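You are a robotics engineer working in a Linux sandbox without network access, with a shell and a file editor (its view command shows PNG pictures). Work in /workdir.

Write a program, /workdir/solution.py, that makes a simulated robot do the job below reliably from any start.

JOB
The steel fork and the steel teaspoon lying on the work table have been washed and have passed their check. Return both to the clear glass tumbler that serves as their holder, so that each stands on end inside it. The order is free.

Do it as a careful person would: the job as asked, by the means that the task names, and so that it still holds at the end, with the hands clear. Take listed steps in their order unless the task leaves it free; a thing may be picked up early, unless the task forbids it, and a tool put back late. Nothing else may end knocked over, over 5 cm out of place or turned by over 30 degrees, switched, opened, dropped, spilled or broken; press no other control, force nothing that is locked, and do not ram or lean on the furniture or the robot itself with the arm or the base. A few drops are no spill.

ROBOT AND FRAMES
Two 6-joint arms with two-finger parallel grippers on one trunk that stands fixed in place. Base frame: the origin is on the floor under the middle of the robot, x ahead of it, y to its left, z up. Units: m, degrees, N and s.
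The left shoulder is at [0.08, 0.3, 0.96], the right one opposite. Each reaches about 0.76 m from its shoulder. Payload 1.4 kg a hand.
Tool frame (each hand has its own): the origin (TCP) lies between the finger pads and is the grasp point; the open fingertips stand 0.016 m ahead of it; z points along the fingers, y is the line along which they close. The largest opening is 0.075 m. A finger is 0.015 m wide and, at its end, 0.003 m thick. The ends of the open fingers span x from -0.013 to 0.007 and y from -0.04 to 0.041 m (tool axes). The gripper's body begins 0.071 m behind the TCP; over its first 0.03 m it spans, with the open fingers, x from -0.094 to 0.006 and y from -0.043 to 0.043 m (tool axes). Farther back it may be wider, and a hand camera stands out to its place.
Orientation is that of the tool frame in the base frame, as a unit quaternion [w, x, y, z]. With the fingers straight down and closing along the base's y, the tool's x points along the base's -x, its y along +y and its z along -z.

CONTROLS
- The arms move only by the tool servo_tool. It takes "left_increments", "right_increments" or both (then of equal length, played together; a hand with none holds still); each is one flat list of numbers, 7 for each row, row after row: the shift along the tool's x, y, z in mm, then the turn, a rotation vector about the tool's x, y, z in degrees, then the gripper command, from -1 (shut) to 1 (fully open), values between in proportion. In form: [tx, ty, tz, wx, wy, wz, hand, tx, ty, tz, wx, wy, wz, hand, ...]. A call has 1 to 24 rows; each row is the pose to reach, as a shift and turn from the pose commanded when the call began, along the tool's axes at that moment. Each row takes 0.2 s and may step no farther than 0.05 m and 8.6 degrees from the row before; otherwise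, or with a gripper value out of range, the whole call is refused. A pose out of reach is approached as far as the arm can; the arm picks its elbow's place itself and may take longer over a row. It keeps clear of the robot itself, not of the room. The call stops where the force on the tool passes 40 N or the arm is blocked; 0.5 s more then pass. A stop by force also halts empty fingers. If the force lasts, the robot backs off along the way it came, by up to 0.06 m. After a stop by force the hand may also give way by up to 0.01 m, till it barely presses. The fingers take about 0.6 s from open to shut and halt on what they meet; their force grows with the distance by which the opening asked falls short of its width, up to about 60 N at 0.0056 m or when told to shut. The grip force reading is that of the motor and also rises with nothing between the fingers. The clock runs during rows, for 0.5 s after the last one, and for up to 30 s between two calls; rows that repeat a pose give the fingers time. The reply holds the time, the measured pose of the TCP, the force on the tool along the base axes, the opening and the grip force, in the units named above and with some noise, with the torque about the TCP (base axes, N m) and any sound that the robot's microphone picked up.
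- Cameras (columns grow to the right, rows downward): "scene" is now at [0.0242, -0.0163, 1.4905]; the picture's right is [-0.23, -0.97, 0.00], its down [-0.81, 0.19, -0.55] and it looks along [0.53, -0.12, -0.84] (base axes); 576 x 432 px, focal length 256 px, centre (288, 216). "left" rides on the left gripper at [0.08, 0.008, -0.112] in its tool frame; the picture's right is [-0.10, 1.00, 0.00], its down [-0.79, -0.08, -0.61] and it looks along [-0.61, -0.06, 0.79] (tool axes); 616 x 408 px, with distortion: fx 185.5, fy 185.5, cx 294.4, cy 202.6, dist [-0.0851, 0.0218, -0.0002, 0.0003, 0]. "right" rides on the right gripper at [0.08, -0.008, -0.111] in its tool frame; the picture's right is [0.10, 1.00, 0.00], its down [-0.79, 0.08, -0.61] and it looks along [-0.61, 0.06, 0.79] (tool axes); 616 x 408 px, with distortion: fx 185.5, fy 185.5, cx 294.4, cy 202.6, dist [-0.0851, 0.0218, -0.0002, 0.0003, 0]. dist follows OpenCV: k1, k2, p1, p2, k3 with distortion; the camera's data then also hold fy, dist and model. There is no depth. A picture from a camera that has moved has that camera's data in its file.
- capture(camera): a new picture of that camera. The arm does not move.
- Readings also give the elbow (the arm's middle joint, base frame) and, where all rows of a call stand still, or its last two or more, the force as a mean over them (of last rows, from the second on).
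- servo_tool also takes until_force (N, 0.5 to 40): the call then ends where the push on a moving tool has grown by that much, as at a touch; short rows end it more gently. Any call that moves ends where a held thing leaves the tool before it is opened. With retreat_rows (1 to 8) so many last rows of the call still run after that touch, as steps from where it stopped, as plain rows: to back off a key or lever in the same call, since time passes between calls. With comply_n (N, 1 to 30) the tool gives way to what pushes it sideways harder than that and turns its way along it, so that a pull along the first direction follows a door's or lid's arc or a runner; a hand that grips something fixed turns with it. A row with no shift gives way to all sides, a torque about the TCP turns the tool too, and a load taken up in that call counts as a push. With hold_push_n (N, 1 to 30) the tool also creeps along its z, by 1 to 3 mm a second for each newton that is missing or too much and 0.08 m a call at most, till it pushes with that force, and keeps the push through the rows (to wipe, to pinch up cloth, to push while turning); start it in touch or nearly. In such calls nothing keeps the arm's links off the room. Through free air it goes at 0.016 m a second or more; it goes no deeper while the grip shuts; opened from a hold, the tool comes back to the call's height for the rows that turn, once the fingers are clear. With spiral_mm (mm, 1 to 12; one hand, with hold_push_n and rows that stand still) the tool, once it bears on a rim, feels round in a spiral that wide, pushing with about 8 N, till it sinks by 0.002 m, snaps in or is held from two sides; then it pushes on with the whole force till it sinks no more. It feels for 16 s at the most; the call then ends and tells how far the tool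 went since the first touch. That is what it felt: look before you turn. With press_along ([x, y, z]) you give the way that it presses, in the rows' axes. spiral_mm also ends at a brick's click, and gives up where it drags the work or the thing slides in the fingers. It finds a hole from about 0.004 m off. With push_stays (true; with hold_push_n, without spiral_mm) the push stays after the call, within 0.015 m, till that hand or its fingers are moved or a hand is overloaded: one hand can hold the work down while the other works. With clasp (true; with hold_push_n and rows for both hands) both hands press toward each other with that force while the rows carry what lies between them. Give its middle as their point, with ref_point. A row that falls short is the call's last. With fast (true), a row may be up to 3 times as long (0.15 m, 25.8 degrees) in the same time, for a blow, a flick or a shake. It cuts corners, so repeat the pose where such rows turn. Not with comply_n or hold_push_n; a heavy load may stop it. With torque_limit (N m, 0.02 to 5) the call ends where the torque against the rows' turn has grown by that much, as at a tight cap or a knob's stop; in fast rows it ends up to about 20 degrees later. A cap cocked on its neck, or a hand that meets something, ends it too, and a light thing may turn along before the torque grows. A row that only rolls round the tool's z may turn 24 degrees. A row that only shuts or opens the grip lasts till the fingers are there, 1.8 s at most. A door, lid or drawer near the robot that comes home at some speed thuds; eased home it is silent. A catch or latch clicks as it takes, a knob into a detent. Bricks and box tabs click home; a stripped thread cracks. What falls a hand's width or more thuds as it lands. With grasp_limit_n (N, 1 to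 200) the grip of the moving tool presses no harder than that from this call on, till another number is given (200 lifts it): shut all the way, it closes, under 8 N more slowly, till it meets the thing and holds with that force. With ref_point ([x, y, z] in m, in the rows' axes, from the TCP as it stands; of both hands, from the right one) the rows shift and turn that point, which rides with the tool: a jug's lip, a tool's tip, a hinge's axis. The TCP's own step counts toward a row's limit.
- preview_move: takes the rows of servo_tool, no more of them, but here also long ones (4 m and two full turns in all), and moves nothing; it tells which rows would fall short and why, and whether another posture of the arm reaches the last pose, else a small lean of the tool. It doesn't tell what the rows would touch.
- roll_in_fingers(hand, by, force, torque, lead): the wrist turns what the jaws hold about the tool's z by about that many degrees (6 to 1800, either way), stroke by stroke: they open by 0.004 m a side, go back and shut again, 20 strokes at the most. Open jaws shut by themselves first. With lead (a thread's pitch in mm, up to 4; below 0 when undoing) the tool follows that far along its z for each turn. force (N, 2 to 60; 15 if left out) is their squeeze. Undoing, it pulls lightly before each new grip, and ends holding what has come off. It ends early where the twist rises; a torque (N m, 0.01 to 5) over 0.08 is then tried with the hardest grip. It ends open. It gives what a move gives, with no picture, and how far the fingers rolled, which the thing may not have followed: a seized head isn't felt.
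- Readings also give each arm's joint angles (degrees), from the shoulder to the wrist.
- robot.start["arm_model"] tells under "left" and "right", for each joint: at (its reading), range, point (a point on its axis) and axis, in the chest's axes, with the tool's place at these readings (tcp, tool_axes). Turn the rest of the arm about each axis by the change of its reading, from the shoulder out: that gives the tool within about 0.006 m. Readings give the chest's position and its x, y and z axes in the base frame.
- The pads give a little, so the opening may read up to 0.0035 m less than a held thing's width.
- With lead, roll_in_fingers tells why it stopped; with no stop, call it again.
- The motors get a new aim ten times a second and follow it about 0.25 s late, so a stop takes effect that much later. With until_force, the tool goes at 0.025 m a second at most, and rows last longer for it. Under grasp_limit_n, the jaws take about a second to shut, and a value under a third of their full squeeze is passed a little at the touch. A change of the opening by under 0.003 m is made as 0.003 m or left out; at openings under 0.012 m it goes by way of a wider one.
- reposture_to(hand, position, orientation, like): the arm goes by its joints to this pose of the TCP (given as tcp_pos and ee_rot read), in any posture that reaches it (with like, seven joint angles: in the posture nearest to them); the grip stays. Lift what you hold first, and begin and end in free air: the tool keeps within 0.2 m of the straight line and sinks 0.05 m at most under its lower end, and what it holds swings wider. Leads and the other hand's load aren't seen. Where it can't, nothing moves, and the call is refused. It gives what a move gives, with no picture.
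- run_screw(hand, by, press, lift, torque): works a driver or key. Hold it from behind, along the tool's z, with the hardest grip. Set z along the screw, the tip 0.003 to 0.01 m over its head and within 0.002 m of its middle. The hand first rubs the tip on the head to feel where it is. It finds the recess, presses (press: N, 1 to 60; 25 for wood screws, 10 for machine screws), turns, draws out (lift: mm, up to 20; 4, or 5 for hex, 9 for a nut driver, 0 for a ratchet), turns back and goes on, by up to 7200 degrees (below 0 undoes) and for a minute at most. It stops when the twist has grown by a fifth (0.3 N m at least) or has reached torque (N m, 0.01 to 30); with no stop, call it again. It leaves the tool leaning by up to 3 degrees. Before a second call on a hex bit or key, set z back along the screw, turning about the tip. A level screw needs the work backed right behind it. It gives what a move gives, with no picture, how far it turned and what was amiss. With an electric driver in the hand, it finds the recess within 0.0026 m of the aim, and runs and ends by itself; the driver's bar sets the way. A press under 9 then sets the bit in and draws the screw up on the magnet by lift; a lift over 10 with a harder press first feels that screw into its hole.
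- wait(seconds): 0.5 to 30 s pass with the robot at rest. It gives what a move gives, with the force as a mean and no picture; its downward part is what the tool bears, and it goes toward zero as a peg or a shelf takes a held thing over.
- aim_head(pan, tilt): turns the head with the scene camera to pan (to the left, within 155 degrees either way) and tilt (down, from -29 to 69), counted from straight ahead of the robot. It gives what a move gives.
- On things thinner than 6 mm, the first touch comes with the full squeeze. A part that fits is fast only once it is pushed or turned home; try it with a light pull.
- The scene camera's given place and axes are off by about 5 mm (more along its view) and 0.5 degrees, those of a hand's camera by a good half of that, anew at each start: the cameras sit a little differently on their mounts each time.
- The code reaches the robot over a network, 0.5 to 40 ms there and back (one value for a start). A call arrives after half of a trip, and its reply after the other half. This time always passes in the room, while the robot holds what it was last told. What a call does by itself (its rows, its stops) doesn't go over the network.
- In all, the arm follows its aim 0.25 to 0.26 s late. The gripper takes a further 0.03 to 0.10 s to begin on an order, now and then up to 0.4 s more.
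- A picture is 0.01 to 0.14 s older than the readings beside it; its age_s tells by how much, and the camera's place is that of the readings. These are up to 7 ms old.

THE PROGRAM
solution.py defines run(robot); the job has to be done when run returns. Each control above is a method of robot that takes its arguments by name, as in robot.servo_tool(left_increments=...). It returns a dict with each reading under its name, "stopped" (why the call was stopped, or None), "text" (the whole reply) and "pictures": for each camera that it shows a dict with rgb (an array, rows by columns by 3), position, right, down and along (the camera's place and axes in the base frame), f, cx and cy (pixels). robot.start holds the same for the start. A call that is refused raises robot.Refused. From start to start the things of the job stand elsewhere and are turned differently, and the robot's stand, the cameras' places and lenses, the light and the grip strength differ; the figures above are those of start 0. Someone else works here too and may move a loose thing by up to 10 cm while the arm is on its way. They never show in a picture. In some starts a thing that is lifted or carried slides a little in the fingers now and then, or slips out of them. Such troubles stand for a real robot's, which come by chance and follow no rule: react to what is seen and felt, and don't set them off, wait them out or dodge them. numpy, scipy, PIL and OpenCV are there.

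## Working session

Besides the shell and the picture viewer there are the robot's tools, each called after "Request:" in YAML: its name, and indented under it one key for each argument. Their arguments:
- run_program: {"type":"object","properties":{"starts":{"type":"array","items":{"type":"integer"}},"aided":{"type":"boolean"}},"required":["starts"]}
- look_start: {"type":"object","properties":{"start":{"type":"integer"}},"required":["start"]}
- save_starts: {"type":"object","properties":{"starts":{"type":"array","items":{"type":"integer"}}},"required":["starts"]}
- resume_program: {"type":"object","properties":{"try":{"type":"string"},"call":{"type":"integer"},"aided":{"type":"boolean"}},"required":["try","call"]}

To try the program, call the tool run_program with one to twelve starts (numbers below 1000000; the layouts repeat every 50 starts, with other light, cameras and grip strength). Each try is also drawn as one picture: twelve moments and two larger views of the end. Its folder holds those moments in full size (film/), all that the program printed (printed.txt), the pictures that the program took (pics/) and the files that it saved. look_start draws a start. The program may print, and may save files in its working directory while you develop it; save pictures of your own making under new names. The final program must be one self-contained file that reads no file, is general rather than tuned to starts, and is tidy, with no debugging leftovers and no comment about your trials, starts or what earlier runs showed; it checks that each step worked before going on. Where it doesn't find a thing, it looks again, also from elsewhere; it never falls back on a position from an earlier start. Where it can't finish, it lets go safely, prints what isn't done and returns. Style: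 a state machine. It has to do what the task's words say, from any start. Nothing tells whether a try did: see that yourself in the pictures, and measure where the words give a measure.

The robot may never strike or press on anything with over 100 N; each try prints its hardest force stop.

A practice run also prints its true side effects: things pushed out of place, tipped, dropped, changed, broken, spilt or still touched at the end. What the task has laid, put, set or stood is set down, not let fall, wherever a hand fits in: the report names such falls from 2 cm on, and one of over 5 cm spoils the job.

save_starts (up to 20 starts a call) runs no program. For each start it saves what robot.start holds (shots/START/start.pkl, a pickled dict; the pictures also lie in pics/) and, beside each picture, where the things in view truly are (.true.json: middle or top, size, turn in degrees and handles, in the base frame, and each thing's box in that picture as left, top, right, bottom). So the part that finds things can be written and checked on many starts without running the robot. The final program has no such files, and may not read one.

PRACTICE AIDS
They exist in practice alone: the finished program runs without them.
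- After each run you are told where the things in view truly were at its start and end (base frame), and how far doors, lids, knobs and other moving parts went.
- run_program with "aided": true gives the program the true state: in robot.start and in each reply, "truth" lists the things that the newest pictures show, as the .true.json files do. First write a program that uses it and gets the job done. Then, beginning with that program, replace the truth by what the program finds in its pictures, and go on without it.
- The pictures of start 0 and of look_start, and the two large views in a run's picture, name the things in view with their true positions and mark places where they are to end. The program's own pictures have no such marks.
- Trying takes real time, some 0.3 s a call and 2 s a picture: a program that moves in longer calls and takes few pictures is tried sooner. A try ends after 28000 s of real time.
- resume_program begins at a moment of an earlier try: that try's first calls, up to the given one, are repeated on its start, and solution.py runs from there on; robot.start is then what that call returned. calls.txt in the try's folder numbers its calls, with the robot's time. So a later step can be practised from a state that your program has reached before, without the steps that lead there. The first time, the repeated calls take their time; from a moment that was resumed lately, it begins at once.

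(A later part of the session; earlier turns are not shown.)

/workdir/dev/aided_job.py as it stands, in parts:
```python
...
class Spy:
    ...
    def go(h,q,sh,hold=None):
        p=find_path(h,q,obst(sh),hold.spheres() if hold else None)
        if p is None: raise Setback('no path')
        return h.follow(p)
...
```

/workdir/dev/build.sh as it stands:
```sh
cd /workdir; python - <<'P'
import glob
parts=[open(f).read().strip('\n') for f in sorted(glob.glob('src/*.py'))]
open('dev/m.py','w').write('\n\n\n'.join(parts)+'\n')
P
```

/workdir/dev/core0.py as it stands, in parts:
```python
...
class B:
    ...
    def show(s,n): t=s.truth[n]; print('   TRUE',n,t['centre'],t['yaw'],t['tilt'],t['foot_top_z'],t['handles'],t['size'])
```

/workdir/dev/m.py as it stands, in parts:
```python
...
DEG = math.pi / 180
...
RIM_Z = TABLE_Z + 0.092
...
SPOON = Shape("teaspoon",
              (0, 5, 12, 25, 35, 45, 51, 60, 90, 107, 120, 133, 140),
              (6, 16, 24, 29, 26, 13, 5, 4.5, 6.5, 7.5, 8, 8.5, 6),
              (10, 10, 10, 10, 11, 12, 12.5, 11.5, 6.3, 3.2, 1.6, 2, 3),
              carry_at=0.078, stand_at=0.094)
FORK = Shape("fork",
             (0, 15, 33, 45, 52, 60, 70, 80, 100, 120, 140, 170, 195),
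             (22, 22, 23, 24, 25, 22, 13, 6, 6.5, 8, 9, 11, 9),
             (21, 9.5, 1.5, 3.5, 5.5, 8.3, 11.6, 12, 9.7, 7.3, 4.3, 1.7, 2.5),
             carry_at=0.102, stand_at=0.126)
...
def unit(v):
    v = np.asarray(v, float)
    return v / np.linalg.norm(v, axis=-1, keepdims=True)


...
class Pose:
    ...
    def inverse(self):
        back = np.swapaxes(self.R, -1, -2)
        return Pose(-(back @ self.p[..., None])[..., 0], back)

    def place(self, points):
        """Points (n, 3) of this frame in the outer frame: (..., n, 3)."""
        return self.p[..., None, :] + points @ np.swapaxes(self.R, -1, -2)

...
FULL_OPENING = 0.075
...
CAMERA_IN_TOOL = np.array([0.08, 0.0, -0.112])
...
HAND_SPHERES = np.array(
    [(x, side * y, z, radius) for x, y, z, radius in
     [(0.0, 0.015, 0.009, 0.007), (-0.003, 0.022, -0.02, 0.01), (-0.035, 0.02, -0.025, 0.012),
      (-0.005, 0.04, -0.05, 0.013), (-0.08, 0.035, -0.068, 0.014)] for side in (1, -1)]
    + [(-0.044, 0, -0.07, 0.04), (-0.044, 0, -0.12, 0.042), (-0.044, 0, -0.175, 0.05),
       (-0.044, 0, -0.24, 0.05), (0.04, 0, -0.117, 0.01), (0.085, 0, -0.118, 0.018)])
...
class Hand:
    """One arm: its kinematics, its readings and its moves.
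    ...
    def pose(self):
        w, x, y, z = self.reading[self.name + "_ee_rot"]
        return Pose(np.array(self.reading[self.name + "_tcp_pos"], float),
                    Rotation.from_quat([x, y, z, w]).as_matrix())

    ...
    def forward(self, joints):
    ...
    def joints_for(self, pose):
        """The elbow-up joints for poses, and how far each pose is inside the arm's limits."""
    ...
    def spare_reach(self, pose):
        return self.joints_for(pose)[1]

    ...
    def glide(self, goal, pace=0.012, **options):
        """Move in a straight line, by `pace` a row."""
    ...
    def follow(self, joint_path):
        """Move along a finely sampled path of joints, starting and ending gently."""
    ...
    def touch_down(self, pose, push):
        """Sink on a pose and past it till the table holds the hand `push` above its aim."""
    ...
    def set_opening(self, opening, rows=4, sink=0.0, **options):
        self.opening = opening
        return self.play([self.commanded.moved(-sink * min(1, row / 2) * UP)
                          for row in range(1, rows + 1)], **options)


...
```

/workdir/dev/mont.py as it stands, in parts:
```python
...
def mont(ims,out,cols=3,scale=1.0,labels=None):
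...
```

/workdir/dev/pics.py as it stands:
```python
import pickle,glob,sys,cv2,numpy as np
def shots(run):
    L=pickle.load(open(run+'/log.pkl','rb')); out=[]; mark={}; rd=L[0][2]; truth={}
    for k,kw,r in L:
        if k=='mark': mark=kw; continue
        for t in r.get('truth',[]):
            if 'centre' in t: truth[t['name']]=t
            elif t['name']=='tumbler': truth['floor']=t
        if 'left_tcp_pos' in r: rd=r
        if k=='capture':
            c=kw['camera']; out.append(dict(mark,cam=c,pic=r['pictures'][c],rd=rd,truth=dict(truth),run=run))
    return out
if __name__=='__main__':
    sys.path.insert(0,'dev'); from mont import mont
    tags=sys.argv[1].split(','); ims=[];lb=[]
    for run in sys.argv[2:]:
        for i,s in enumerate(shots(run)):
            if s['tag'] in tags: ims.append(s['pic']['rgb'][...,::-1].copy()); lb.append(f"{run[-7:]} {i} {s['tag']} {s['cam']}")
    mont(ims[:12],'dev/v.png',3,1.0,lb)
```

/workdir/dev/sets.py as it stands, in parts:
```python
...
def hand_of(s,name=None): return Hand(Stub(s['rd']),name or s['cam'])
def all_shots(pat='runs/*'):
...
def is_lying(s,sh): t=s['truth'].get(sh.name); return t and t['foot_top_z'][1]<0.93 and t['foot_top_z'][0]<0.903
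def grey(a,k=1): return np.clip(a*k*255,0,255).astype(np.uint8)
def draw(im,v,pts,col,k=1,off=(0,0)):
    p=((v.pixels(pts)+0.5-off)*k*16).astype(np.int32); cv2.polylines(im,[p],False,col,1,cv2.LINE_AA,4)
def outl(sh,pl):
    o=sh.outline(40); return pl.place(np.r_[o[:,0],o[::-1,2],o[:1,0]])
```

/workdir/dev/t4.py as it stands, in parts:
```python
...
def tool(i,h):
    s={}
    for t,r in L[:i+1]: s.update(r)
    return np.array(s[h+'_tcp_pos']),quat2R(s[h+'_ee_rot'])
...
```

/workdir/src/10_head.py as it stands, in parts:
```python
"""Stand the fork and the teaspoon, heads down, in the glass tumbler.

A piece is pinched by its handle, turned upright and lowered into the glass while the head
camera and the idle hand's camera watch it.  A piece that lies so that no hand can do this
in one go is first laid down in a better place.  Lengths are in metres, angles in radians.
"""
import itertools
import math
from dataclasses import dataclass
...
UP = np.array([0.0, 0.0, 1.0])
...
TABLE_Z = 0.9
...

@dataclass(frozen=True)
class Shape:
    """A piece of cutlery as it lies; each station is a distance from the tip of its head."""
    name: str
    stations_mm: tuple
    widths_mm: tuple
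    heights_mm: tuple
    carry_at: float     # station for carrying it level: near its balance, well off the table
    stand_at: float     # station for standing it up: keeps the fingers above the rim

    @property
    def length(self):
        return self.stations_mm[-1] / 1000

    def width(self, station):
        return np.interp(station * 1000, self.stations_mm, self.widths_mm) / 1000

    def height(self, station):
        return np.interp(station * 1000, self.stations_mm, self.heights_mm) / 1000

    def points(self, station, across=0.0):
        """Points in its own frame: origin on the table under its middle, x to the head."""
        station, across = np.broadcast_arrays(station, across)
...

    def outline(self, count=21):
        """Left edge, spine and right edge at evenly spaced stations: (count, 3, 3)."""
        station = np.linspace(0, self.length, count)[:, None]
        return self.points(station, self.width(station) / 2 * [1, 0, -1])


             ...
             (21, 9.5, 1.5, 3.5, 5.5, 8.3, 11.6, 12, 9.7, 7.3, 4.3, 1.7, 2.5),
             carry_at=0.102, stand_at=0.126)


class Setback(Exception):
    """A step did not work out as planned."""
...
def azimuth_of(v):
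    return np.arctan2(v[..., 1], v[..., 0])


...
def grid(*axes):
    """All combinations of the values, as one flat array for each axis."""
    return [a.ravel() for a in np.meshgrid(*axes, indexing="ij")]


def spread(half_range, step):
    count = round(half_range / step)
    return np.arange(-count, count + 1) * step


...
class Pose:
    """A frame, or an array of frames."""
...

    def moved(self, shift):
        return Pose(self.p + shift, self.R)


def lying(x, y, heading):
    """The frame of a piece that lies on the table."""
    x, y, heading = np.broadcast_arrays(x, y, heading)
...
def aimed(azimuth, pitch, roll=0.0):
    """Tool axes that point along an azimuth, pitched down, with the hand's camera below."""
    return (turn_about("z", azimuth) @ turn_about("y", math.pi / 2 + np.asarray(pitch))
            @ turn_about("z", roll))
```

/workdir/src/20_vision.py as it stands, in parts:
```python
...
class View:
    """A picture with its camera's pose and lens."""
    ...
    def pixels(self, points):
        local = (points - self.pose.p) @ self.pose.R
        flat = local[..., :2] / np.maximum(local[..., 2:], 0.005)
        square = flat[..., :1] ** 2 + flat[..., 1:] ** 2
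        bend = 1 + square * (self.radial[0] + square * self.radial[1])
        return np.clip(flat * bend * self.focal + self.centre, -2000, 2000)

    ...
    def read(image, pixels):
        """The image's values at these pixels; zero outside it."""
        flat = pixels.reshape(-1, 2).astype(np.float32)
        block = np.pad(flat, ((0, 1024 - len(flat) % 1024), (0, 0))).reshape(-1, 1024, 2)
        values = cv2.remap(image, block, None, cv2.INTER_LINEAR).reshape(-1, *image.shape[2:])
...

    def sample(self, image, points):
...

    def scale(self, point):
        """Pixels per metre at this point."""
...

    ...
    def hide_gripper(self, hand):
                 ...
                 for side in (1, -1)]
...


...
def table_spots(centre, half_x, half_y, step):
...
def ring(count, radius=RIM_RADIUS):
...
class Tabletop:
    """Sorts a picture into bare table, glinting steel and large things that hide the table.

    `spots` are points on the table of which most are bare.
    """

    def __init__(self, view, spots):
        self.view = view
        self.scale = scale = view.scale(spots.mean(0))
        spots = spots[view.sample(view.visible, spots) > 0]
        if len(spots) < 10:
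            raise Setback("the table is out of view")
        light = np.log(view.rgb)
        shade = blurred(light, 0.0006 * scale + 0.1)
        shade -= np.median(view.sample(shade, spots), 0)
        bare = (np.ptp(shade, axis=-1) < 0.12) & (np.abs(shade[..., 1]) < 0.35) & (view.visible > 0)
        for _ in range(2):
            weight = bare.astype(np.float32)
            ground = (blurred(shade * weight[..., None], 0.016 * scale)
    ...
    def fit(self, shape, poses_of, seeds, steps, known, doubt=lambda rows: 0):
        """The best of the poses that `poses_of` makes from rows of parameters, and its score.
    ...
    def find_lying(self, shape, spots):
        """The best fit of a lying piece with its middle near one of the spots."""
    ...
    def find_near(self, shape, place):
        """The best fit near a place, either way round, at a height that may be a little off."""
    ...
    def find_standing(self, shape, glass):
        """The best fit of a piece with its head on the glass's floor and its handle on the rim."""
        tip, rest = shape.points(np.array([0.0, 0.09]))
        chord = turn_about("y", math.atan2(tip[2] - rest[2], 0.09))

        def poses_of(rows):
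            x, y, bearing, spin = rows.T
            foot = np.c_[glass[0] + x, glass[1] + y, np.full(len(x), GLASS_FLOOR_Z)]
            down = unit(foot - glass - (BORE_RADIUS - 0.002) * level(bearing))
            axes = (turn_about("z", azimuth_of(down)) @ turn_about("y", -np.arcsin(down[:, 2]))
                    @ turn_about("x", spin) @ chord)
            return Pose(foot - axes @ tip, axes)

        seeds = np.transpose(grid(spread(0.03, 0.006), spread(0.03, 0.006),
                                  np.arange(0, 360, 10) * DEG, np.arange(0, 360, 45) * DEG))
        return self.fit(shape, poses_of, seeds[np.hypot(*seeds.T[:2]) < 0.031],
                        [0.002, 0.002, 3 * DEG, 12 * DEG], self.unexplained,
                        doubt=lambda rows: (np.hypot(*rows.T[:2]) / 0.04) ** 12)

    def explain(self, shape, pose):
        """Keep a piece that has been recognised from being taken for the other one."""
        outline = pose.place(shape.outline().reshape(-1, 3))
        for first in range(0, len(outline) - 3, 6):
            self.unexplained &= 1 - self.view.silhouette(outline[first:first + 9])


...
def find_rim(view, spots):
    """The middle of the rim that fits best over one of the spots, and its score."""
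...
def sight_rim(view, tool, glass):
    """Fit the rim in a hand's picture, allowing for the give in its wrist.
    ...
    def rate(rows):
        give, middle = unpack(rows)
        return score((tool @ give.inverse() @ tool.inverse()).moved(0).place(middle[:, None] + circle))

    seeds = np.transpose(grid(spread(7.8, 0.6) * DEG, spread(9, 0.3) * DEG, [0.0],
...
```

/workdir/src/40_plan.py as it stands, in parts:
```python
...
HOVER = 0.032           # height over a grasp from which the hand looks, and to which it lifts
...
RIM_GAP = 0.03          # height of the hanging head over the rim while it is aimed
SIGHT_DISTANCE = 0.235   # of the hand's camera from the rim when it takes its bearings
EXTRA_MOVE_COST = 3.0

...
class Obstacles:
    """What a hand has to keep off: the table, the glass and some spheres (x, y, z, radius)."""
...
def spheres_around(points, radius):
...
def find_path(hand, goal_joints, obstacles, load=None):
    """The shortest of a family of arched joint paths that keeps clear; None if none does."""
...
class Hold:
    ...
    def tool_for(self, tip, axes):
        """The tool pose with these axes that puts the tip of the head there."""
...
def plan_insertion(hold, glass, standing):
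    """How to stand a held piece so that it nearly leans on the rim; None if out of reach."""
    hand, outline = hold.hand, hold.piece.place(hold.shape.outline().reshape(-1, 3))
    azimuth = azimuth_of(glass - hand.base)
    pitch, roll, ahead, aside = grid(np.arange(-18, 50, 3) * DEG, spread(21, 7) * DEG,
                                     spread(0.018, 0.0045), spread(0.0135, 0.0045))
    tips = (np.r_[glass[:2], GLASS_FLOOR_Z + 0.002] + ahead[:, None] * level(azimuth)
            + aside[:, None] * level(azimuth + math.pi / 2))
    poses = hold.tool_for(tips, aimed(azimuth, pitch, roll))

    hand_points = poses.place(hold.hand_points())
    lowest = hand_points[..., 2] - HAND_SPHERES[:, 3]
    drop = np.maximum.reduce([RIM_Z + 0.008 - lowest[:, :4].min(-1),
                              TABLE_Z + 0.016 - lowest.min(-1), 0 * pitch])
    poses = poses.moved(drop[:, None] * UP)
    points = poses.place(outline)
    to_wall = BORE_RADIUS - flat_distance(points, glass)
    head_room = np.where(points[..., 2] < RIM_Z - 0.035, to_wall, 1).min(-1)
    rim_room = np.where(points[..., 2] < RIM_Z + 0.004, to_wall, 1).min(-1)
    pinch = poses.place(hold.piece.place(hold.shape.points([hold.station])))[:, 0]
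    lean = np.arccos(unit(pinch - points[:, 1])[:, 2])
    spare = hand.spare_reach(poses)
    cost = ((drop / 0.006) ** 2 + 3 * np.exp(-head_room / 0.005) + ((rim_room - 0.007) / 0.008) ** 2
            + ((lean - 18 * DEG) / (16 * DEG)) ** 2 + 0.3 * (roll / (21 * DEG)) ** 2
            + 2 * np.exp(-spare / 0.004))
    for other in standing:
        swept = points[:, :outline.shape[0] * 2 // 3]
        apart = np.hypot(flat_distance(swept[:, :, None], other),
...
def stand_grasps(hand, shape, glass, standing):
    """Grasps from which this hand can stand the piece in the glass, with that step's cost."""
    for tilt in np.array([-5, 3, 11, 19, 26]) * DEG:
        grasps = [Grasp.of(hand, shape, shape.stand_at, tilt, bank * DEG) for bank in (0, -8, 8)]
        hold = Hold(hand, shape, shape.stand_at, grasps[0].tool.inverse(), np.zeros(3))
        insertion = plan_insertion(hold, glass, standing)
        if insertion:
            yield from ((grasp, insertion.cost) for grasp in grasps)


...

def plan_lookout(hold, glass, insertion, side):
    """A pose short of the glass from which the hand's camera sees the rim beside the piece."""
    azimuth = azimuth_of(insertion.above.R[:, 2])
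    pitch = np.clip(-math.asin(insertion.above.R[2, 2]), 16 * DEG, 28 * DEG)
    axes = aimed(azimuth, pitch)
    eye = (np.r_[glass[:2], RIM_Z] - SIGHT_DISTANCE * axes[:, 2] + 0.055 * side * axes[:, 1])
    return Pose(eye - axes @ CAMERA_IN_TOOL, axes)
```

View /workdir/dev/v.png

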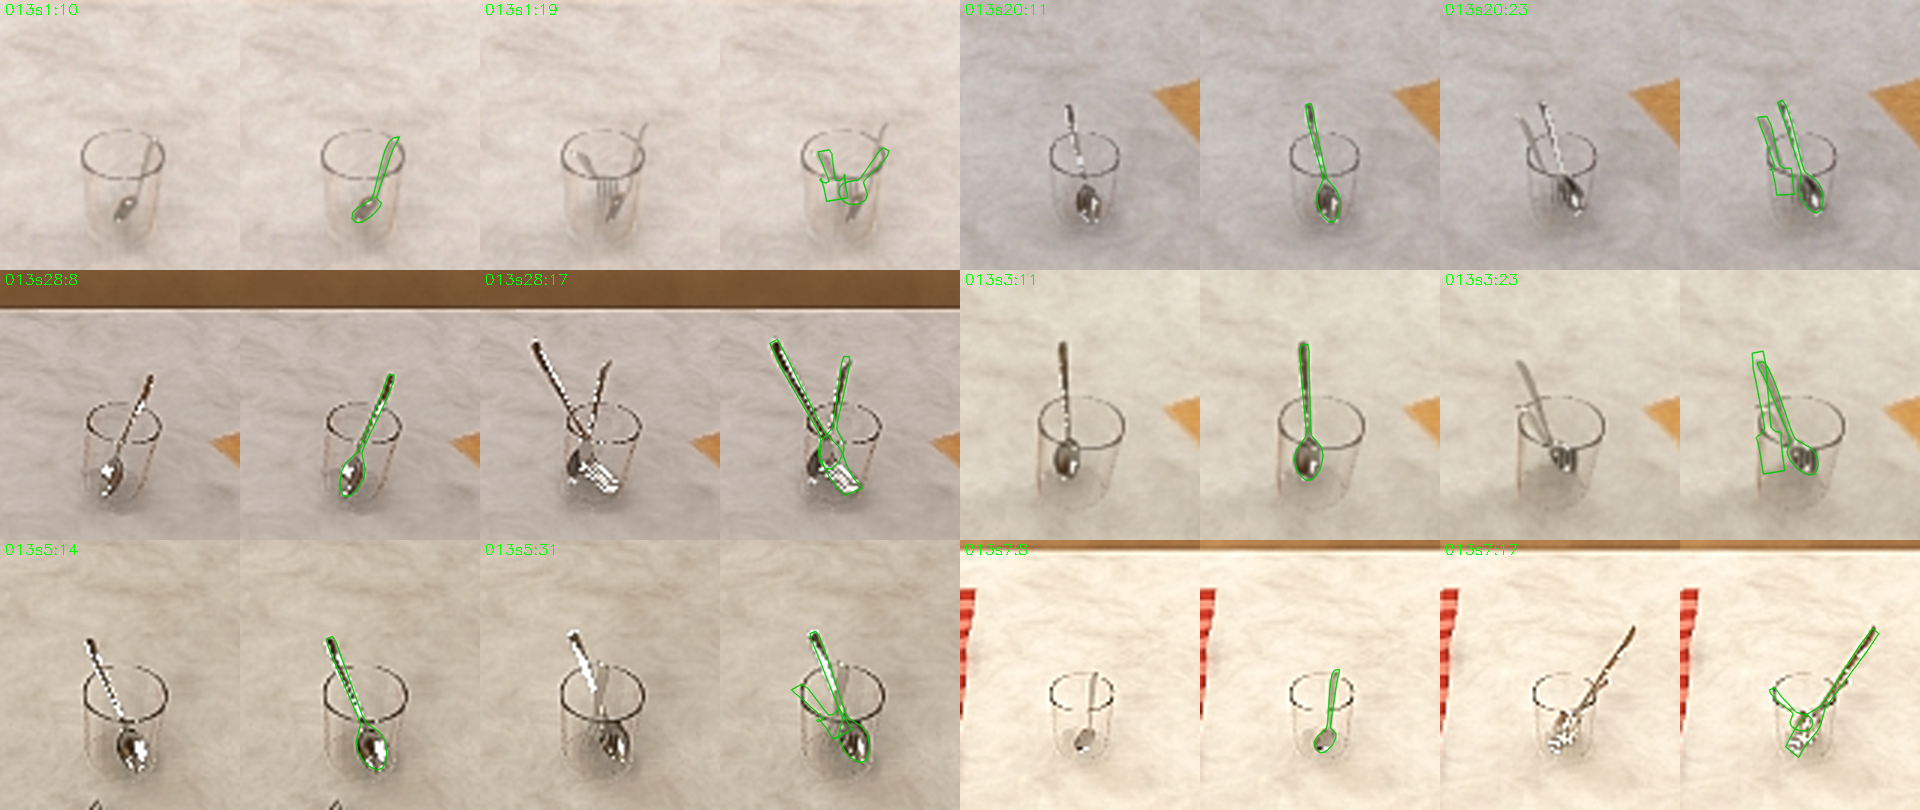

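```bash
cd /workdir && python - <<'E'
s=open('src/20_vision.py').read()
s=s.replace('''        return self.fit(shape, poses_of, seeds[np.hypot(*seeds.T[:2]) < 0.031],
                        [0.002, 0.002, 3 * DEG, 12 * DEG], self.unexplained,
''','''        rim = self.view.pixels(glass + ring(48)).round().astype(np.int32)
        known = cv2.polylines(self.unexplained.copy(), [rim], True, 0, round(self.halo * self.scale))
        return self.fit(shape, poses_of, seeds[np.hypot(*seeds.T[:2]) < 0.031],
                        [0.002, 0.002, 3 * DEG, 12 * DEG], known,
''')
open('src/20_vision.py','w').write(s)
E
sh dev/build.sh; cd dev; python t18.py 'runs/013*' | cut -c1-150 | grep -E ":(0|10|11|8|14|19|23|17|31) "; cat > t19.py <<'E'
from sets import *
import time
A=all_shots(sys.argv[1]); ims=[];lb=[]
for i,s in enumerate(A):
    if s['tag']=='survey' and s['cam']=='scene': last=s
    if s['tag'] in('stood',) and s['cam']!='scene':
        glass,_=find_rim(View(last['pic']),table_spots((0.65,0),0.3,0.42,0.003))
        v=View(s['pic']); h=hand_of(s); v.hide_gripper(h); E,g,sc=sight_rim(v,h.pose,glass); v.pose=h.pose@E@h.pose.inverse()@v.pose
        T=Tabletop(v,table_spots(g,0.1,0.1,0.01)); T.unexplained=v.visible.copy()
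        st=[sh for sh in(SPOON,FORK) if not is_lying(s,sh)]
        R={sh:T.find_standing(sh,g) for sh in (SPOON,FORK)}; out=f"{s['id']} {T.scale:.0f} standing {[x.name[0] for x in st]} raw sp {R[SPOON][1]:.2f} fk {R[FORK][1]:.2f}"
        im=s['pic']['rgb'][...,::-1].copy()
        for sh in sorted(st,key=lambda k:-R[k][1]):
            p,sc=T.find_standing(sh,g); T.explain(sh,p); t=s['truth'][sh.name]; tg=np.r_[s['truth']['floor']['top'][:2],RIM_Z]
            d=unit(np.array(t['centre'])-t['handles'][0]); out+=f" | {sh.name[0]} {sc:.2f} c{((p.place(np.array([[0,0,.009]]))[0]-g-(t['centre']-tg))*1000).round()} a{np.arccos(d@p.R[:,0])/DEG:.0f}"
            draw(im,v,outl(sh,p),(0,200,0))
        for sh in(SPOON,FORK):
            if sh not in st: out+=f" | false st {sh.name[0]} {T.find_standing(sh,g)[1]:.2f}"
        print(out); x0=int(np.clip(v.pixels(g)[0]-100,0,400)); ims+=[im[:240,x0:x0+200],grey(T.steel)[:240,x0:x0+200]]; lb+=[s['id'],'']
k=int(sys.argv[2]) if len(sys.argv)>2 else 0
mont(ims[k:k+24],'v.png',8,1.2,lb[k:])
E
python t19.py 'runs/013*'
```

```text
013s1:0 standing [] raw sp -0.09 fk -0.13 | false st t -0.09 | false st f -0.13 | ly f 0.73 | ly t 0.74
013s1:10 standing ['t'] raw sp 0.32 fk 0.16 | t 0.32 c[-2.  1. -0.] a3 | false st f -0.00 | ly f 0.74 | ly t 0.24
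013s1:11 standing ['t'] raw sp 0.32 fk 0.17 | t 0.32 c[-2.  0. -0.] a3 | false st f -0.00 | ly f 0.74 | ly t 0.23
013s1:19 standing ['t', 'f'] raw sp 0.29 fk 0.17 | t 0.29 c[-5. 29. -6.] a33 | f 0.09 c[  6. -32.  11.] a18 | ly f 0.08 | ly t 0.19
013s20:0 standing [] raw sp -0.07 fk -0.16 | false st t -0.07 | false st f -0.16 | ly f 0.67 | ly t 0.78
013s20:11 standing ['t'] raw sp 0.57 fk 0.46 | t 0.57 c[ 3. -2. -1.] a4 | false st f -0.00 | ly f 0.68 | ly t 0.37
013s20:23 standing ['t', 'f'] raw sp 0.50 fk 0.44 | t 0.50 c[ 4.  3. -0.] a0 | f 0.23 c[ 5. -0.  1.] a9 | ly f 0.22 | ly t 0.38
013s28:0 standing [] raw sp -0.02 fk -0.12 | false st t -0.02 | false st f -0.12 | ly f 0.82 | ly t 0.90
013s28:8 standing ['t'] raw sp 0.55 fk 0.41 | t 0.55 c[-1. -1.  1.] a2 | false st f -0.01 | ly f 0.83 | ly t 0.37
013s28:17 standing ['t', 'f'] raw sp 0.41 fk 0.42 | f 0.42 c[-2.  1. -1.] a5 | t 0.37 c[ 9. -7.  8.] a21 | ly f 0.25 | ly t 0.37
013s3:0 standing [] raw sp -0.06 fk -0.15 | false st t -0.06 | false st f -0.15 | ly f 0.75 | ly t 0.79
013s3:11 standing ['t'] raw sp 0.67 fk 0.50 | t 0.67 c[-5. -0. -0.] a4 | false st f 0.03 | ly f 0.75 | ly t 0.44
013s3:23 standing ['t', 'f'] raw sp 0.47 fk 0.33 | t 0.47 c[-1. -1. -1.] a3 | f 0.06 c[8. 4. 1.] a8 | ly f 0.18 | ly t 0.30
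013s5:0 standing [] raw sp -0.00 fk -0.08 | false st t -0.00 | false st f -0.08 | ly f 0.79 | ly t 0.82
013s5:14 standing ['t'] raw sp 0.59 fk 0.49 | t 0.59 c[-1. -1.  1.] a1 | false st f 0.02 | ly f 0.78 | ly t 0.44
013s5:17 standing ['t'] raw sp 0.60 fk 0.51 | t 0.60 c[-1. -1.  1.] a1 | false st f 0.03 | ly f 0.79 | ly t 0.47
013s5:23 standing ['t'] raw sp 0.60 fk 0.50 | t 0.60 c[-1. -1.  1.] a1 | false st f 0.00 | ly f 0.80 | ly t 0.45
013s5:31 standing ['t', 'f'] raw sp 0.46 fk 0.41 | t 0.46 c[-2.  1. -1.] a1 | f 0.08 c[ 4. -5. -7.] a6 | ly f 0.29 | ly t 0.46
013s7:0 standing [] raw sp -0.07 fk -0.13 | false st t -0.07 | false st f -0.13 | ly f 0.75 | ly t 0.85
013s7:8 standing ['t'] raw sp 0.47 fk 0.30 | t 0.47 c[-3.  0.  1.] a5 | false st f 0.03 | ly f 0.75 | ly t 0.46
013s7:17 standing ['t', 'f'] raw sp 0.16 fk 0.44 | f 0.44 c[ 3. -4. -1.] a8 | t -0.00 c[-13.  38.   4.] a40 | ly f 0.35 | ly t 0.47Traceback (most recent call last):
  File "/workdir/dev/t19.py", line 9, in <module>
    T=Tabletop(v,table_spots(g,0.1,0.1,0.01)); T.unexplained=v.visible.copy()
  File "/workdir/dev/m.py", line 243, in __init__
    raise Setback("the table is out of view")
m.Setback: the table is out of view
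```

View /workdir/dev/v.png

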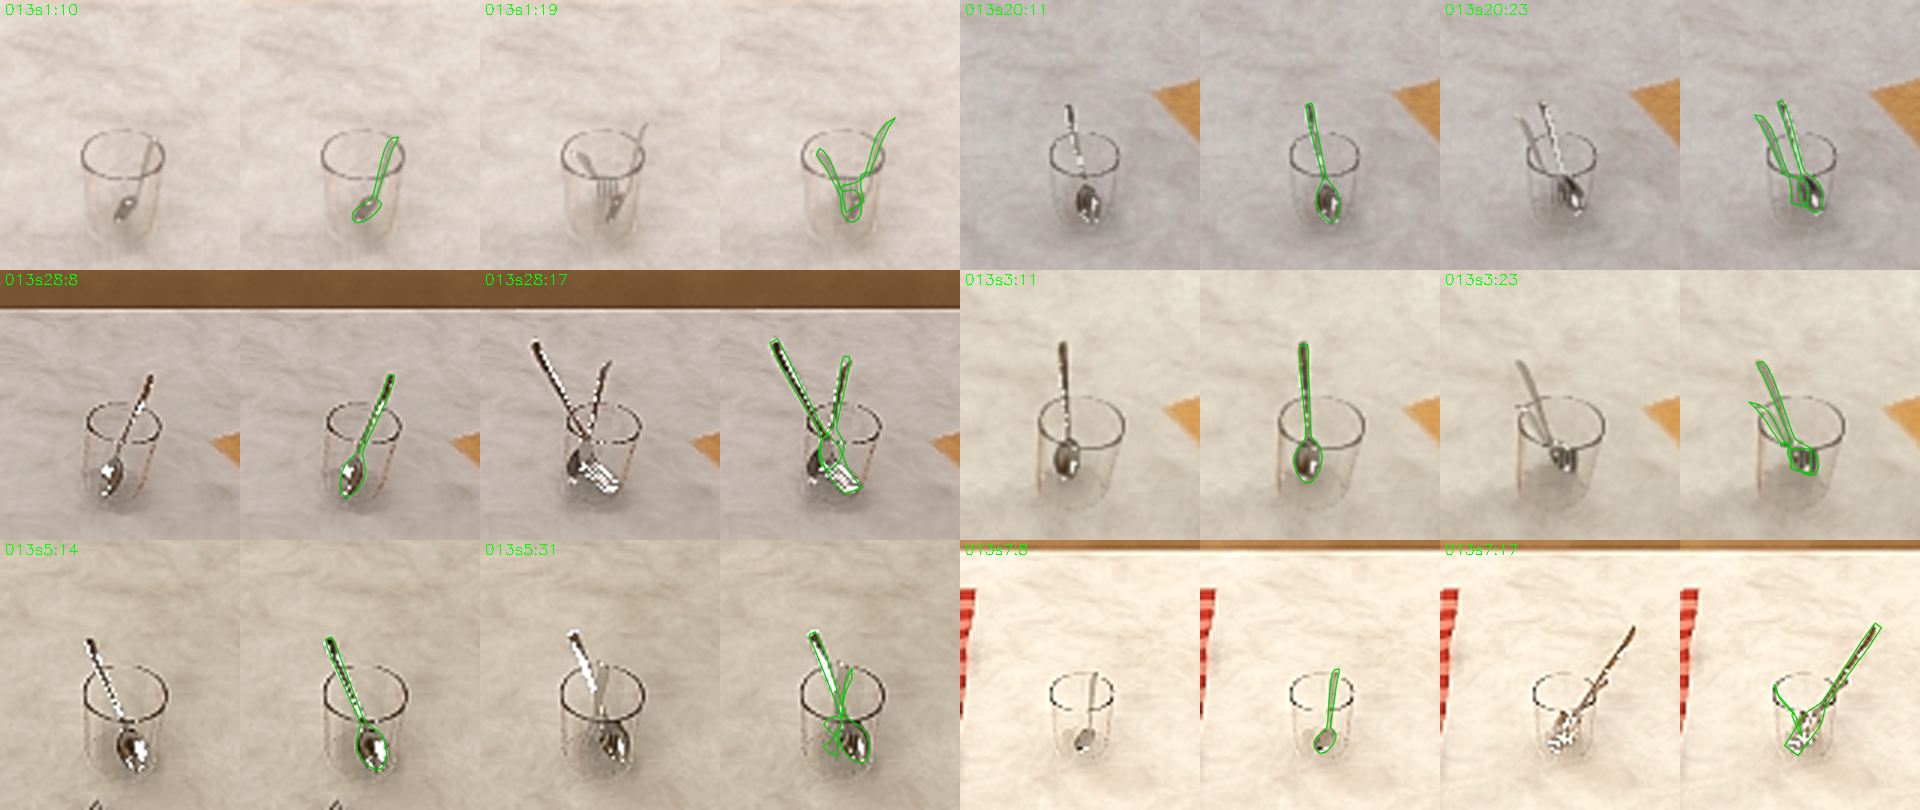

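```bash
cd /workdir/dev && sed -i 's/table_spots(g,0.1,0.1,0.01)/table_spots(g,0.22,0.22,0.01)/' t19.py && python t19.py 'runs/013*'
```

```text
013s1:9 663 standing ['t'] raw sp 0.12 fk 0.01 | t 0.12 c[40. -3. -3.] a47 | false st f -0.02
013s1:18 651 standing ['t', 'f'] raw sp 0.17 fk 0.26 | f 0.26 c[ 28. -45.  10.] a36 | t 0.15 c[-8. 13. -6.] a27
013s20:10 676 standing ['t'] raw sp 0.58 fk 0.17 | t 0.58 c[ 3. -1. -1.] a5 | false st f -0.09
013s20:22 601 standing ['t', 'f'] raw sp 0.37 fk 0.25 | t 0.37 c[-0. -3.  1.] a7 | f 0.23 c[ -2. -19.   7.] a16
013s28:7 646 standing ['t'] raw sp 0.42 fk 0.19 | t 0.42 c[2. 4. 1.] a7 | false st f -0.06
013s28:16 631 standing ['t', 'f'] raw sp 0.54 fk 0.44 | t 0.54 c[-1. -1.  1.] a5 | f 0.39 c[-1.  2.  2.] a4
013s3:10 670 standing ['t'] raw sp 0.56 fk 0.32 | t 0.56 c[-2. -0. -2.] a7 | false st f -0.06
013s3:22 644 standing ['t', 'f'] raw sp 0.39 fk 0.37 | t 0.39 c[1. 1. 3.] a11 | f 0.35 c[ 38. -54.  13.] a50
013s5:13 645 standing ['t'] raw sp 0.33 fk 0.07 | t 0.33 c[-33. -12.   5.] a65 | false st f -0.06
013s5:30 654 standing ['t', 'f'] raw sp 0.37 fk 0.13 | t 0.37 c[ 1. -4. -1.] a5 | f 0.11 c[ 33. -44.   0.] a8
013s7:7 673 standing ['t'] raw sp 0.12 fk -0.03 | t 0.12 c[ 8.  4. -9.] a18 | false st f -0.10
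013s7:16 665 standing ['t', 'f'] raw sp 0.31 fk 0.45 | f 0.45 c[-29.  31.   1.] a63 | t 0.22 c[-14.  31.  -1.] a42
```

View /workdir/dev/v.png

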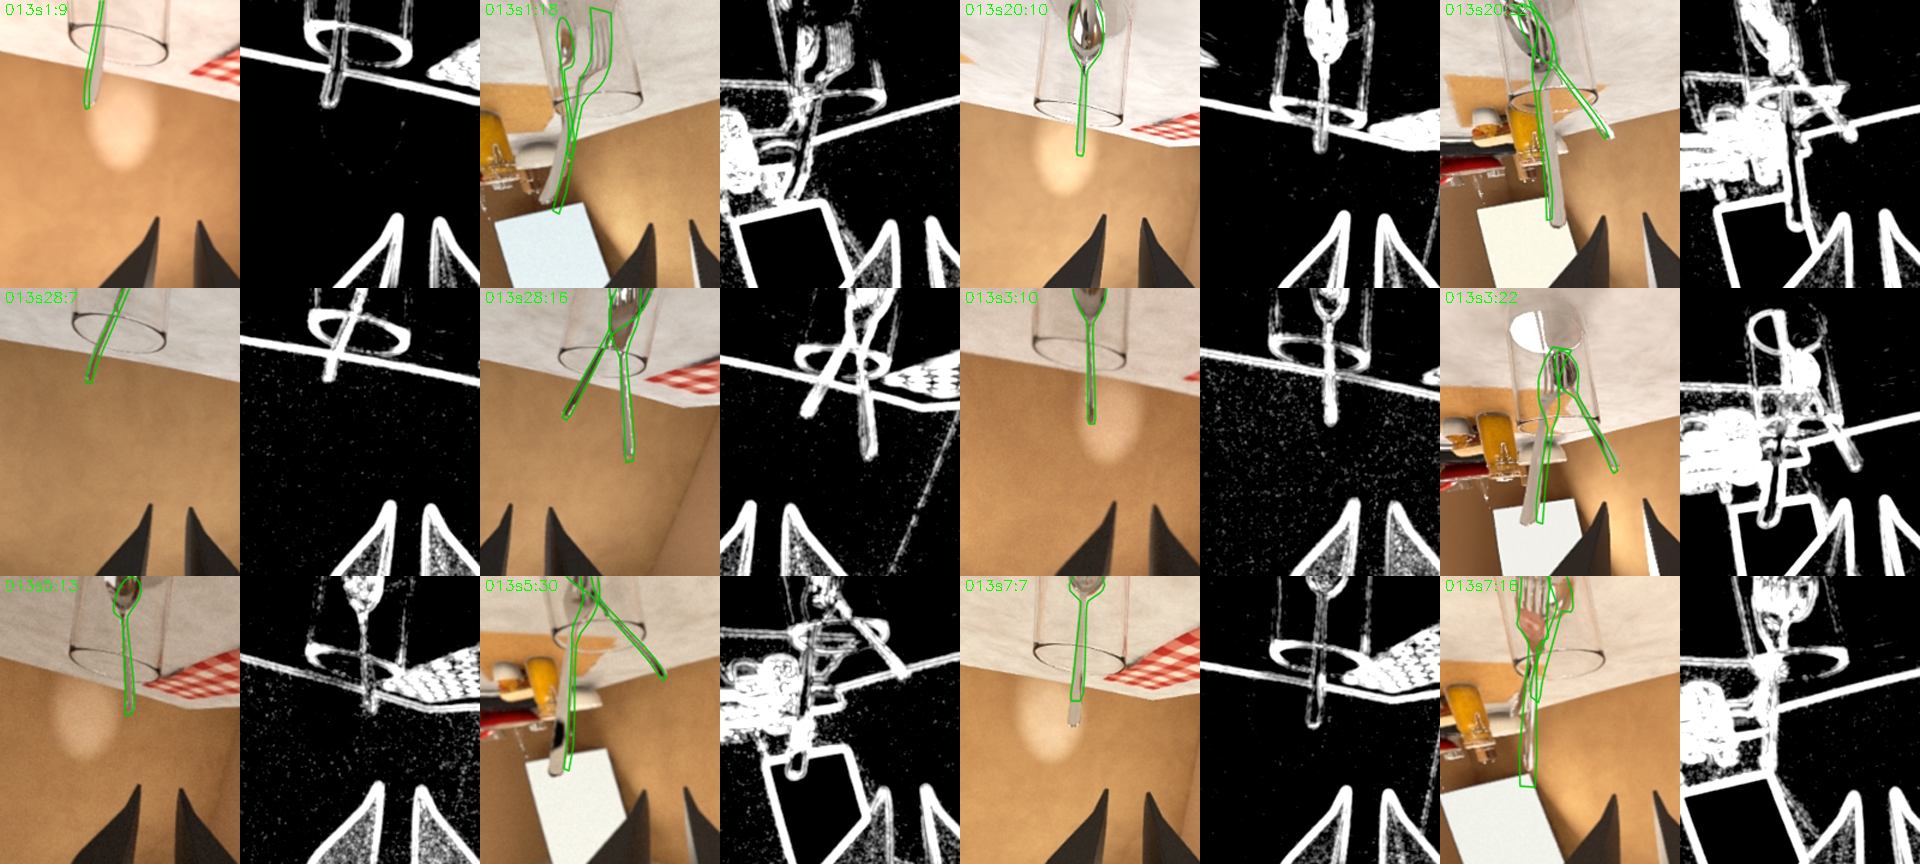

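```bash
cd /workdir && python - <<'E'
s=open('src/10_head.py').read()
a=s.index('"""'); b=s.index('import itertools')
s='''"""Stand the fork and the teaspoon, heads down, in the glass tumbler.

The head camera surveys the table.  A hand then finds a piece with its own camera, pinches the
handle, turns it upright, takes its bearings on the rim and lowers the piece into the glass.
A piece that lies so that no hand can do this in one go is first laid down in a better place.
Lengths are in metres and angles in radians; a place is the frame of a piece on the table.
"""
'''+s[b:]
s=s.replace('''             carry_at=0.102, stand_at=0.126)
''','''             carry_at=0.102, stand_at=0.126)
PIECES = (SPOON, FORK)      # the short one first, so that no tall handle is in the hand's way
''')
s=s.replace('''    def moved(self, shift):
        return Pose(self.p + shift, self.R)
''','''    def moved(self, shift):
        return Pose(self.p + shift, self.R)


IDENTITY = Pose(np.zeros(3), np.eye(3))
''')
s=s.replace('''    def outline(self, count=21):''','''    def spine(self, count):
        return self.points(np.linspace(0, self.length, count))

    def outline(self, count=21):''')
open('src/10_head.py','w').write(s)

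s=open('src/40_plan.py').read()
s=s.replace("SIGHT_DISTANCE = 0.235   # of the hand's camera from the rim when it takes its bearings\n","")
a=s.index('@dataclass\nclass Hold'); b=s.index('@dataclass\nclass Insertion')
s=s[:a]+'''@dataclass
class Hold:
    """A piece in a hand.

    `piece` is its frame in the tool's; `give` is the tool's true frame in that of its reading.
    """
    hand: Hand
    shape: Shape
    station: float
    piece: Pose
    give: Pose

    def points(self, points):
        """Points of the piece in the frame of the tool's reading."""
        return (self.give @ self.piece).place(points)

    def spheres(self):
        station = np.linspace(0, self.shape.length, 9)
        return spheres_around(self.points(self.shape.points(station)), self.shape.width(station) / 3)


'''+s[b:]
s=s.replace("hand, outline = hold.hand, hold.piece.place(hold.shape.outline().reshape(-1, 3))","hand, outline = hold.hand, hold.points(hold.shape.outline().reshape(-1, 3))")
s=s.replace("""    poses = hold.tool_for(tips, aimed(azimuth, pitch, roll))

    hand_points = poses.place(hold.hand_points())
""","""    axes = aimed(azimuth, pitch, roll)
    poses = Pose(tips - axes @ outline[1], axes)

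    hand_points = poses.place(hold.give.place(HAND_SPHERES[:, :3]))
""")
s=s.replace("poses.place(hold.piece.place(hold.shape.points([hold.station])))[:, 0]","poses.place(hold.points(hold.shape.points([hold.station])))[:, 0]")
s=s.replace("grasps[0].tool.inverse(), np.zeros(3))","grasps[0].tool.inverse(), IDENTITY)")
s=s.replace("            yield from ((grasp, insertion.cost) for grasp in grasps)","            yield from ((grasp, insertion.cost + 0.5 * (grasp is not grasps[0])) for grasp in grasps)")
a=s.index('def plan_lookout')
s=s[:a]+'''def plan_vantage(hand, target, distance, elevation, above, aside):
    """A pose from which the hand's camera sees a target from about this distance and elevation.

    The target then lies `above` the way that the fingers point and `aside` to the left of it.
    """
    farther, lower, swing = grid(np.arange(0, 0.3, 0.015), np.arange(0, 21, 3) * DEG,
                                 spread(30, 10) * DEG)
    azimuth = azimuth_of(target - hand.base) + swing
    axes = aimed(azimuth, elevation - lower + above)
    eye = target - (distance + farther)[:, None] * aimed(azimuth + aside, elevation - lower)[..., 2]
    poses = Pose(eye - axes @ CAMERA_IN_TOOL, axes)
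    cost = farther / 0.05 + lower / (8 * DEG) + np.abs(swing) / (20 * DEG)
    cost[hand.spare_reach(poses) < 0.008] = np.inf
    if cost.min() == np.inf:
        raise Setback(f"the {hand.name} hand cannot get a view of the glass")
    return poses[np.argmin(cost)]
'''
open('src/40_plan.py','w').write(s)

s=open('src/20_vision.py').read()
s=s.replace('''    `spots` are points on the table of which most are bare.
    """

    def __init__(self, view, spots):
        self.view = view
        self.scale = scale = view.scale(spots.mean(0))
        spots = spots[view.sample(view.visible, spots) > 0]
''','''    Within `radius` of `centre`, most of what the picture shows has to be bare table.
    """

    def __init__(self, view, centre, radius):
        self.view = view
        self.scale = scale = view.scale(centre)
        spots = table_spots(centre, radius, radius, 0.01)
        spots = spots[view.sample(view.visible, spots) > 0]
''')
s=s.replace('''        return score((tool @ give.inverse() @ tool.inverse()).moved(0).place(middle[:, None] + circle))
''','''        seen = (tool @ give.inverse() @ tool.inverse()).place(middle[:, None] + circle)
        return score(seen) - (rows[:, 3] / 0.12) ** 2
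''')
s=s.replace('''    def explain(self, shape, pose):''','''    def room(self, points):
        """How far each point is from the table's edge and from large things on it."""
        step = 0.005
        x, y = np.meshgrid(np.arange(0, 1, step), np.arange(-0.6, 0.6, step))
        table = self.view.sample(self.table, np.stack([x, y, np.full(x.shape, TABLE_Z)], -1))
        distances = step * cv2.distanceTransform(table, cv2.DIST_L2, 5)
        return View.read(distances, (points[..., :2] + [0, 0.6]) / step)

    def explain(self, shape, pose):''')
open('src/20_vision.py','w').write(s)
E
cat > src/50_job.py <<'E'
# ---------------------------------------------------------------- the job

WORK_CENTRE = np.array([0.57, 0.0, TABLE_Z])    # middle of the area that the hands can reach
WORK_SPOTS = table_spots(WORK_CENTRE, 0.3, 0.48, 0.003)
GLASS_SPOTS = table_spots(WORK_CENTRE + [0.08, 0, 0], 0.3, 0.45, 0.003)

# The least scores at which a fit is believed.
RIM_SEEN, RIM_SIGHTED, RIM_SURE = 0.45, 0.35, 0.55
LYING_SEEN, LYING_SURE, CLOSE_SEEN, STANDING_SEEN = 0.42, 0.6, 0.35, 0.2

GRIP_FORCE = 30
EMPTY_GAP = 0.0005
FLAT_GRIP_GAP = 0.0035      # below this the handle has rolled onto its edge in the fingers
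RELEASE_OPENING = 0.024
MAX_ATTEMPTS = 24           # at each piece
MAX_SETBACKS = 60


class Job:
    """The state machine: each state does one step, checks it, and returns the next state."""

    def __init__(self, robot):
        self.robot = robot
        self.hands = [Hand(robot, "left"), Hand(robot, "right")]
        self.tabletop = None
        self.glass = None           # middle of its rim
        self.places = {}            # of the pieces seen on the table
        self.in_glass = {}          # pose, relative to the rim, of each piece let go in the glass
        self.standing = set()       # pieces seen standing in the glass
        self.attempts = dict.fromkeys(PIECES, 0)
        self.rolled_grips = 0
        self.shape = self.grasp = self.lay_place = self.hold = self.insertion = None
        self.picked_from = None     # the tool's pose when it took hold
        self.way_out = []           # poses that lead the working hand back into free air

    def run(self):
        state, setbacks = self.clear_view, 0
        while state:
            try:
                state = state()
            except (Setback, self.robot.Refused) as trouble:
                print(f"Setback in step '{state.__name__}': {trouble}")
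                setbacks += 1
                if setbacks < MAX_SETBACKS:
                    state = self.recover
                else:
                    state = self.give_up if setbacks == MAX_SETBACKS else self.report

    # ---- helpers

    @property
    def hand(self):
        return self.grasp.hand

    def look(self, camera):
        return View(self.robot.capture(camera=camera)["pictures"][camera])

    def hand_view(self, hand):
        view = self.look(hand.name)
        view.hide_gripper(hand)
        return view

    def handles_in_glass(self, glass):
        return [glass + pose.place(shape.spine(15)) for shape, pose in self.in_glass.items()]

    def obstacles(self):
        lines = [place.place(shape.spine(15)) for shape, place in self.places.items()
                 if shape is not self.shape]
        if self.glass is not None:
            lines += self.handles_in_glass(self.glass)
        return Obstacles(self.glass, [row for line in lines for row in spheres_around(line, 0.013)])

    def travel(self, hand, joints):
        load = self.hold.spheres() if self.hold and self.hold.hand is hand else None
        hand.follow(find_path(hand, joints, self.obstacles(), load))

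    def travel_to(self, hand, pose):
        self.travel(hand, hand.joints_for(pose)[0])

    def back_out(self):
        while self.way_out:
            self.hand.glide(self.way_out.pop(), pace=0.01)

    def look_closely(self, place):
        """Where the working hand's camera sees the piece that is expected at this place."""
        tabletop = Tabletop(self.hand_view(self.hand), place.p, 0.06)
        seen, score = tabletop.find_near(self.shape, place)
        if score < CLOSE_SEEN:
            raise Setback(f"the {self.shape.name} is not where it was seen")
        return seen

    def put_down(self, tool):
        """Set the held piece on the table with the tool at this pose, and let go."""
        self.travel_to(self.hand, tool.moved(HOVER * UP))
        self.way_out = [tool.moved(HOVER * UP)]
        self.hand.touch_down(tool, push=0.006)
        self.hold = None
        self.hand.set_opening(RELEASE_OPENING)
        self.back_out()

    def glass_has_moved(self):
        """Look whether the rim now shows clearly somewhere else, and if so note that."""
        view = self.look("scene")
        _, here = find_rim(view, table_spots(self.glass, 0.006, 0.006, 0.003))
        rim, score = find_rim(view, table_spots(self.glass, 0.15, 0.15, 0.003))
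        moved = score > max(RIM_SEEN, here + 0.2)
        if moved:
            self.glass = rim
        return moved

    def recognise(self, shapes, find, tabletop, least):
        """The poses of those shapes that `find` sees; the better fit has first claim."""
        found, shapes = {}, list(shapes)
        while shapes:
            fits = [(*find(shape), shape) for shape in shapes]
            pose, score, shape = max(fits, key=lambda fit: fit[1] - least(fit[2]))
            if score < least(shape):
                break
            found[shape] = pose
            tabletop.explain(shape, pose)
            shapes.remove(shape)
        return found

    def study(self, tabletop, glass):
        """Note which pieces a picture shows standing in the glass, and which lie on the table."""
        def note_standing(shapes):
            found = self.recognise(shapes, lambda shape: tabletop.find_standing(shape, glass),
                                   tabletop, lambda shape: STANDING_SEEN)
            for shape, pose in found.items():
                self.in_glass[shape] = pose.moved(-glass)
                self.standing.add(shape)

        note_standing(self.in_glass)
        lying_pieces = self.recognise(
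            PIECES, lambda shape: tabletop.find_lying(shape, WORK_SPOTS), tabletop,
            lambda shape: LYING_SURE if shape in self.in_glass else LYING_SEEN)
        for shape, place in lying_pieces.items():
            self.places.setdefault(shape, place)
            self.in_glass.pop(shape, None)
            self.standing.discard(shape)
        note_standing([shape for shape in self.unseen() if shape not in self.in_glass])

    def unseen(self):
        return [shape for shape in PIECES if shape not in self.places and shape not in self.standing]

    # ---- states

    def clear_view(self):
        """Take both hands up and aside, out of the head camera's view of the table."""
        for hand in self.hands:
            if np.linalg.norm(hand.pose.p - hand.forward(hand.parked).p) < 0.03:
                continue
            if self.tabletop is None and hand.pose.p[2] < TABLE_Z + 0.07:
                rise = TABLE_Z + 0.09 - hand.pose.p[2]
                hand.glide(hand.commanded.moved([-0.01, 0, rise]), pace=0.02)
            self.travel(hand, hand.parked)
        return self.survey

    def survey(self):
        """Find the glass and the pieces with the head camera."""
        self.glass, self.shape, self.places = None, None, {}
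        for pan, tilt in ((0, 48), (0, 58), (20, 45), (-20, 45)):
            self.robot.aim_head(pan=pan, tilt=tilt)
            view = self.look("scene")
            rim, score = find_rim(view, GLASS_SPOTS)
            if score > RIM_SEEN:
                self.glass, self.tabletop = rim, Tabletop(view, WORK_CENTRE, 0.15)
                self.study(self.tabletop, rim)
                break
        return self.scout if self.glass is None or self.unseen() else self.plan

    def scout(self):
        """Look with the hands' cameras, from the sides, for what the head camera did not show."""
        for hand, elevation in itertools.product((30 * DEG, 45 * DEG), self.hands):
            hand, elevation = elevation, hand
            target = WORK_CENTRE + [0.08, 0, 0.09] if self.glass is None else self.glass
            hand.opening = FULL_OPENING
            self.travel_to(hand, plan_vantage(hand, target, 0.34, elevation, 14 * DEG, 0.0))
            view = self.hand_view(hand)
            self.travel(hand, hand.parked)
        return self.plan
E
echo
```

```text
(no output)
```

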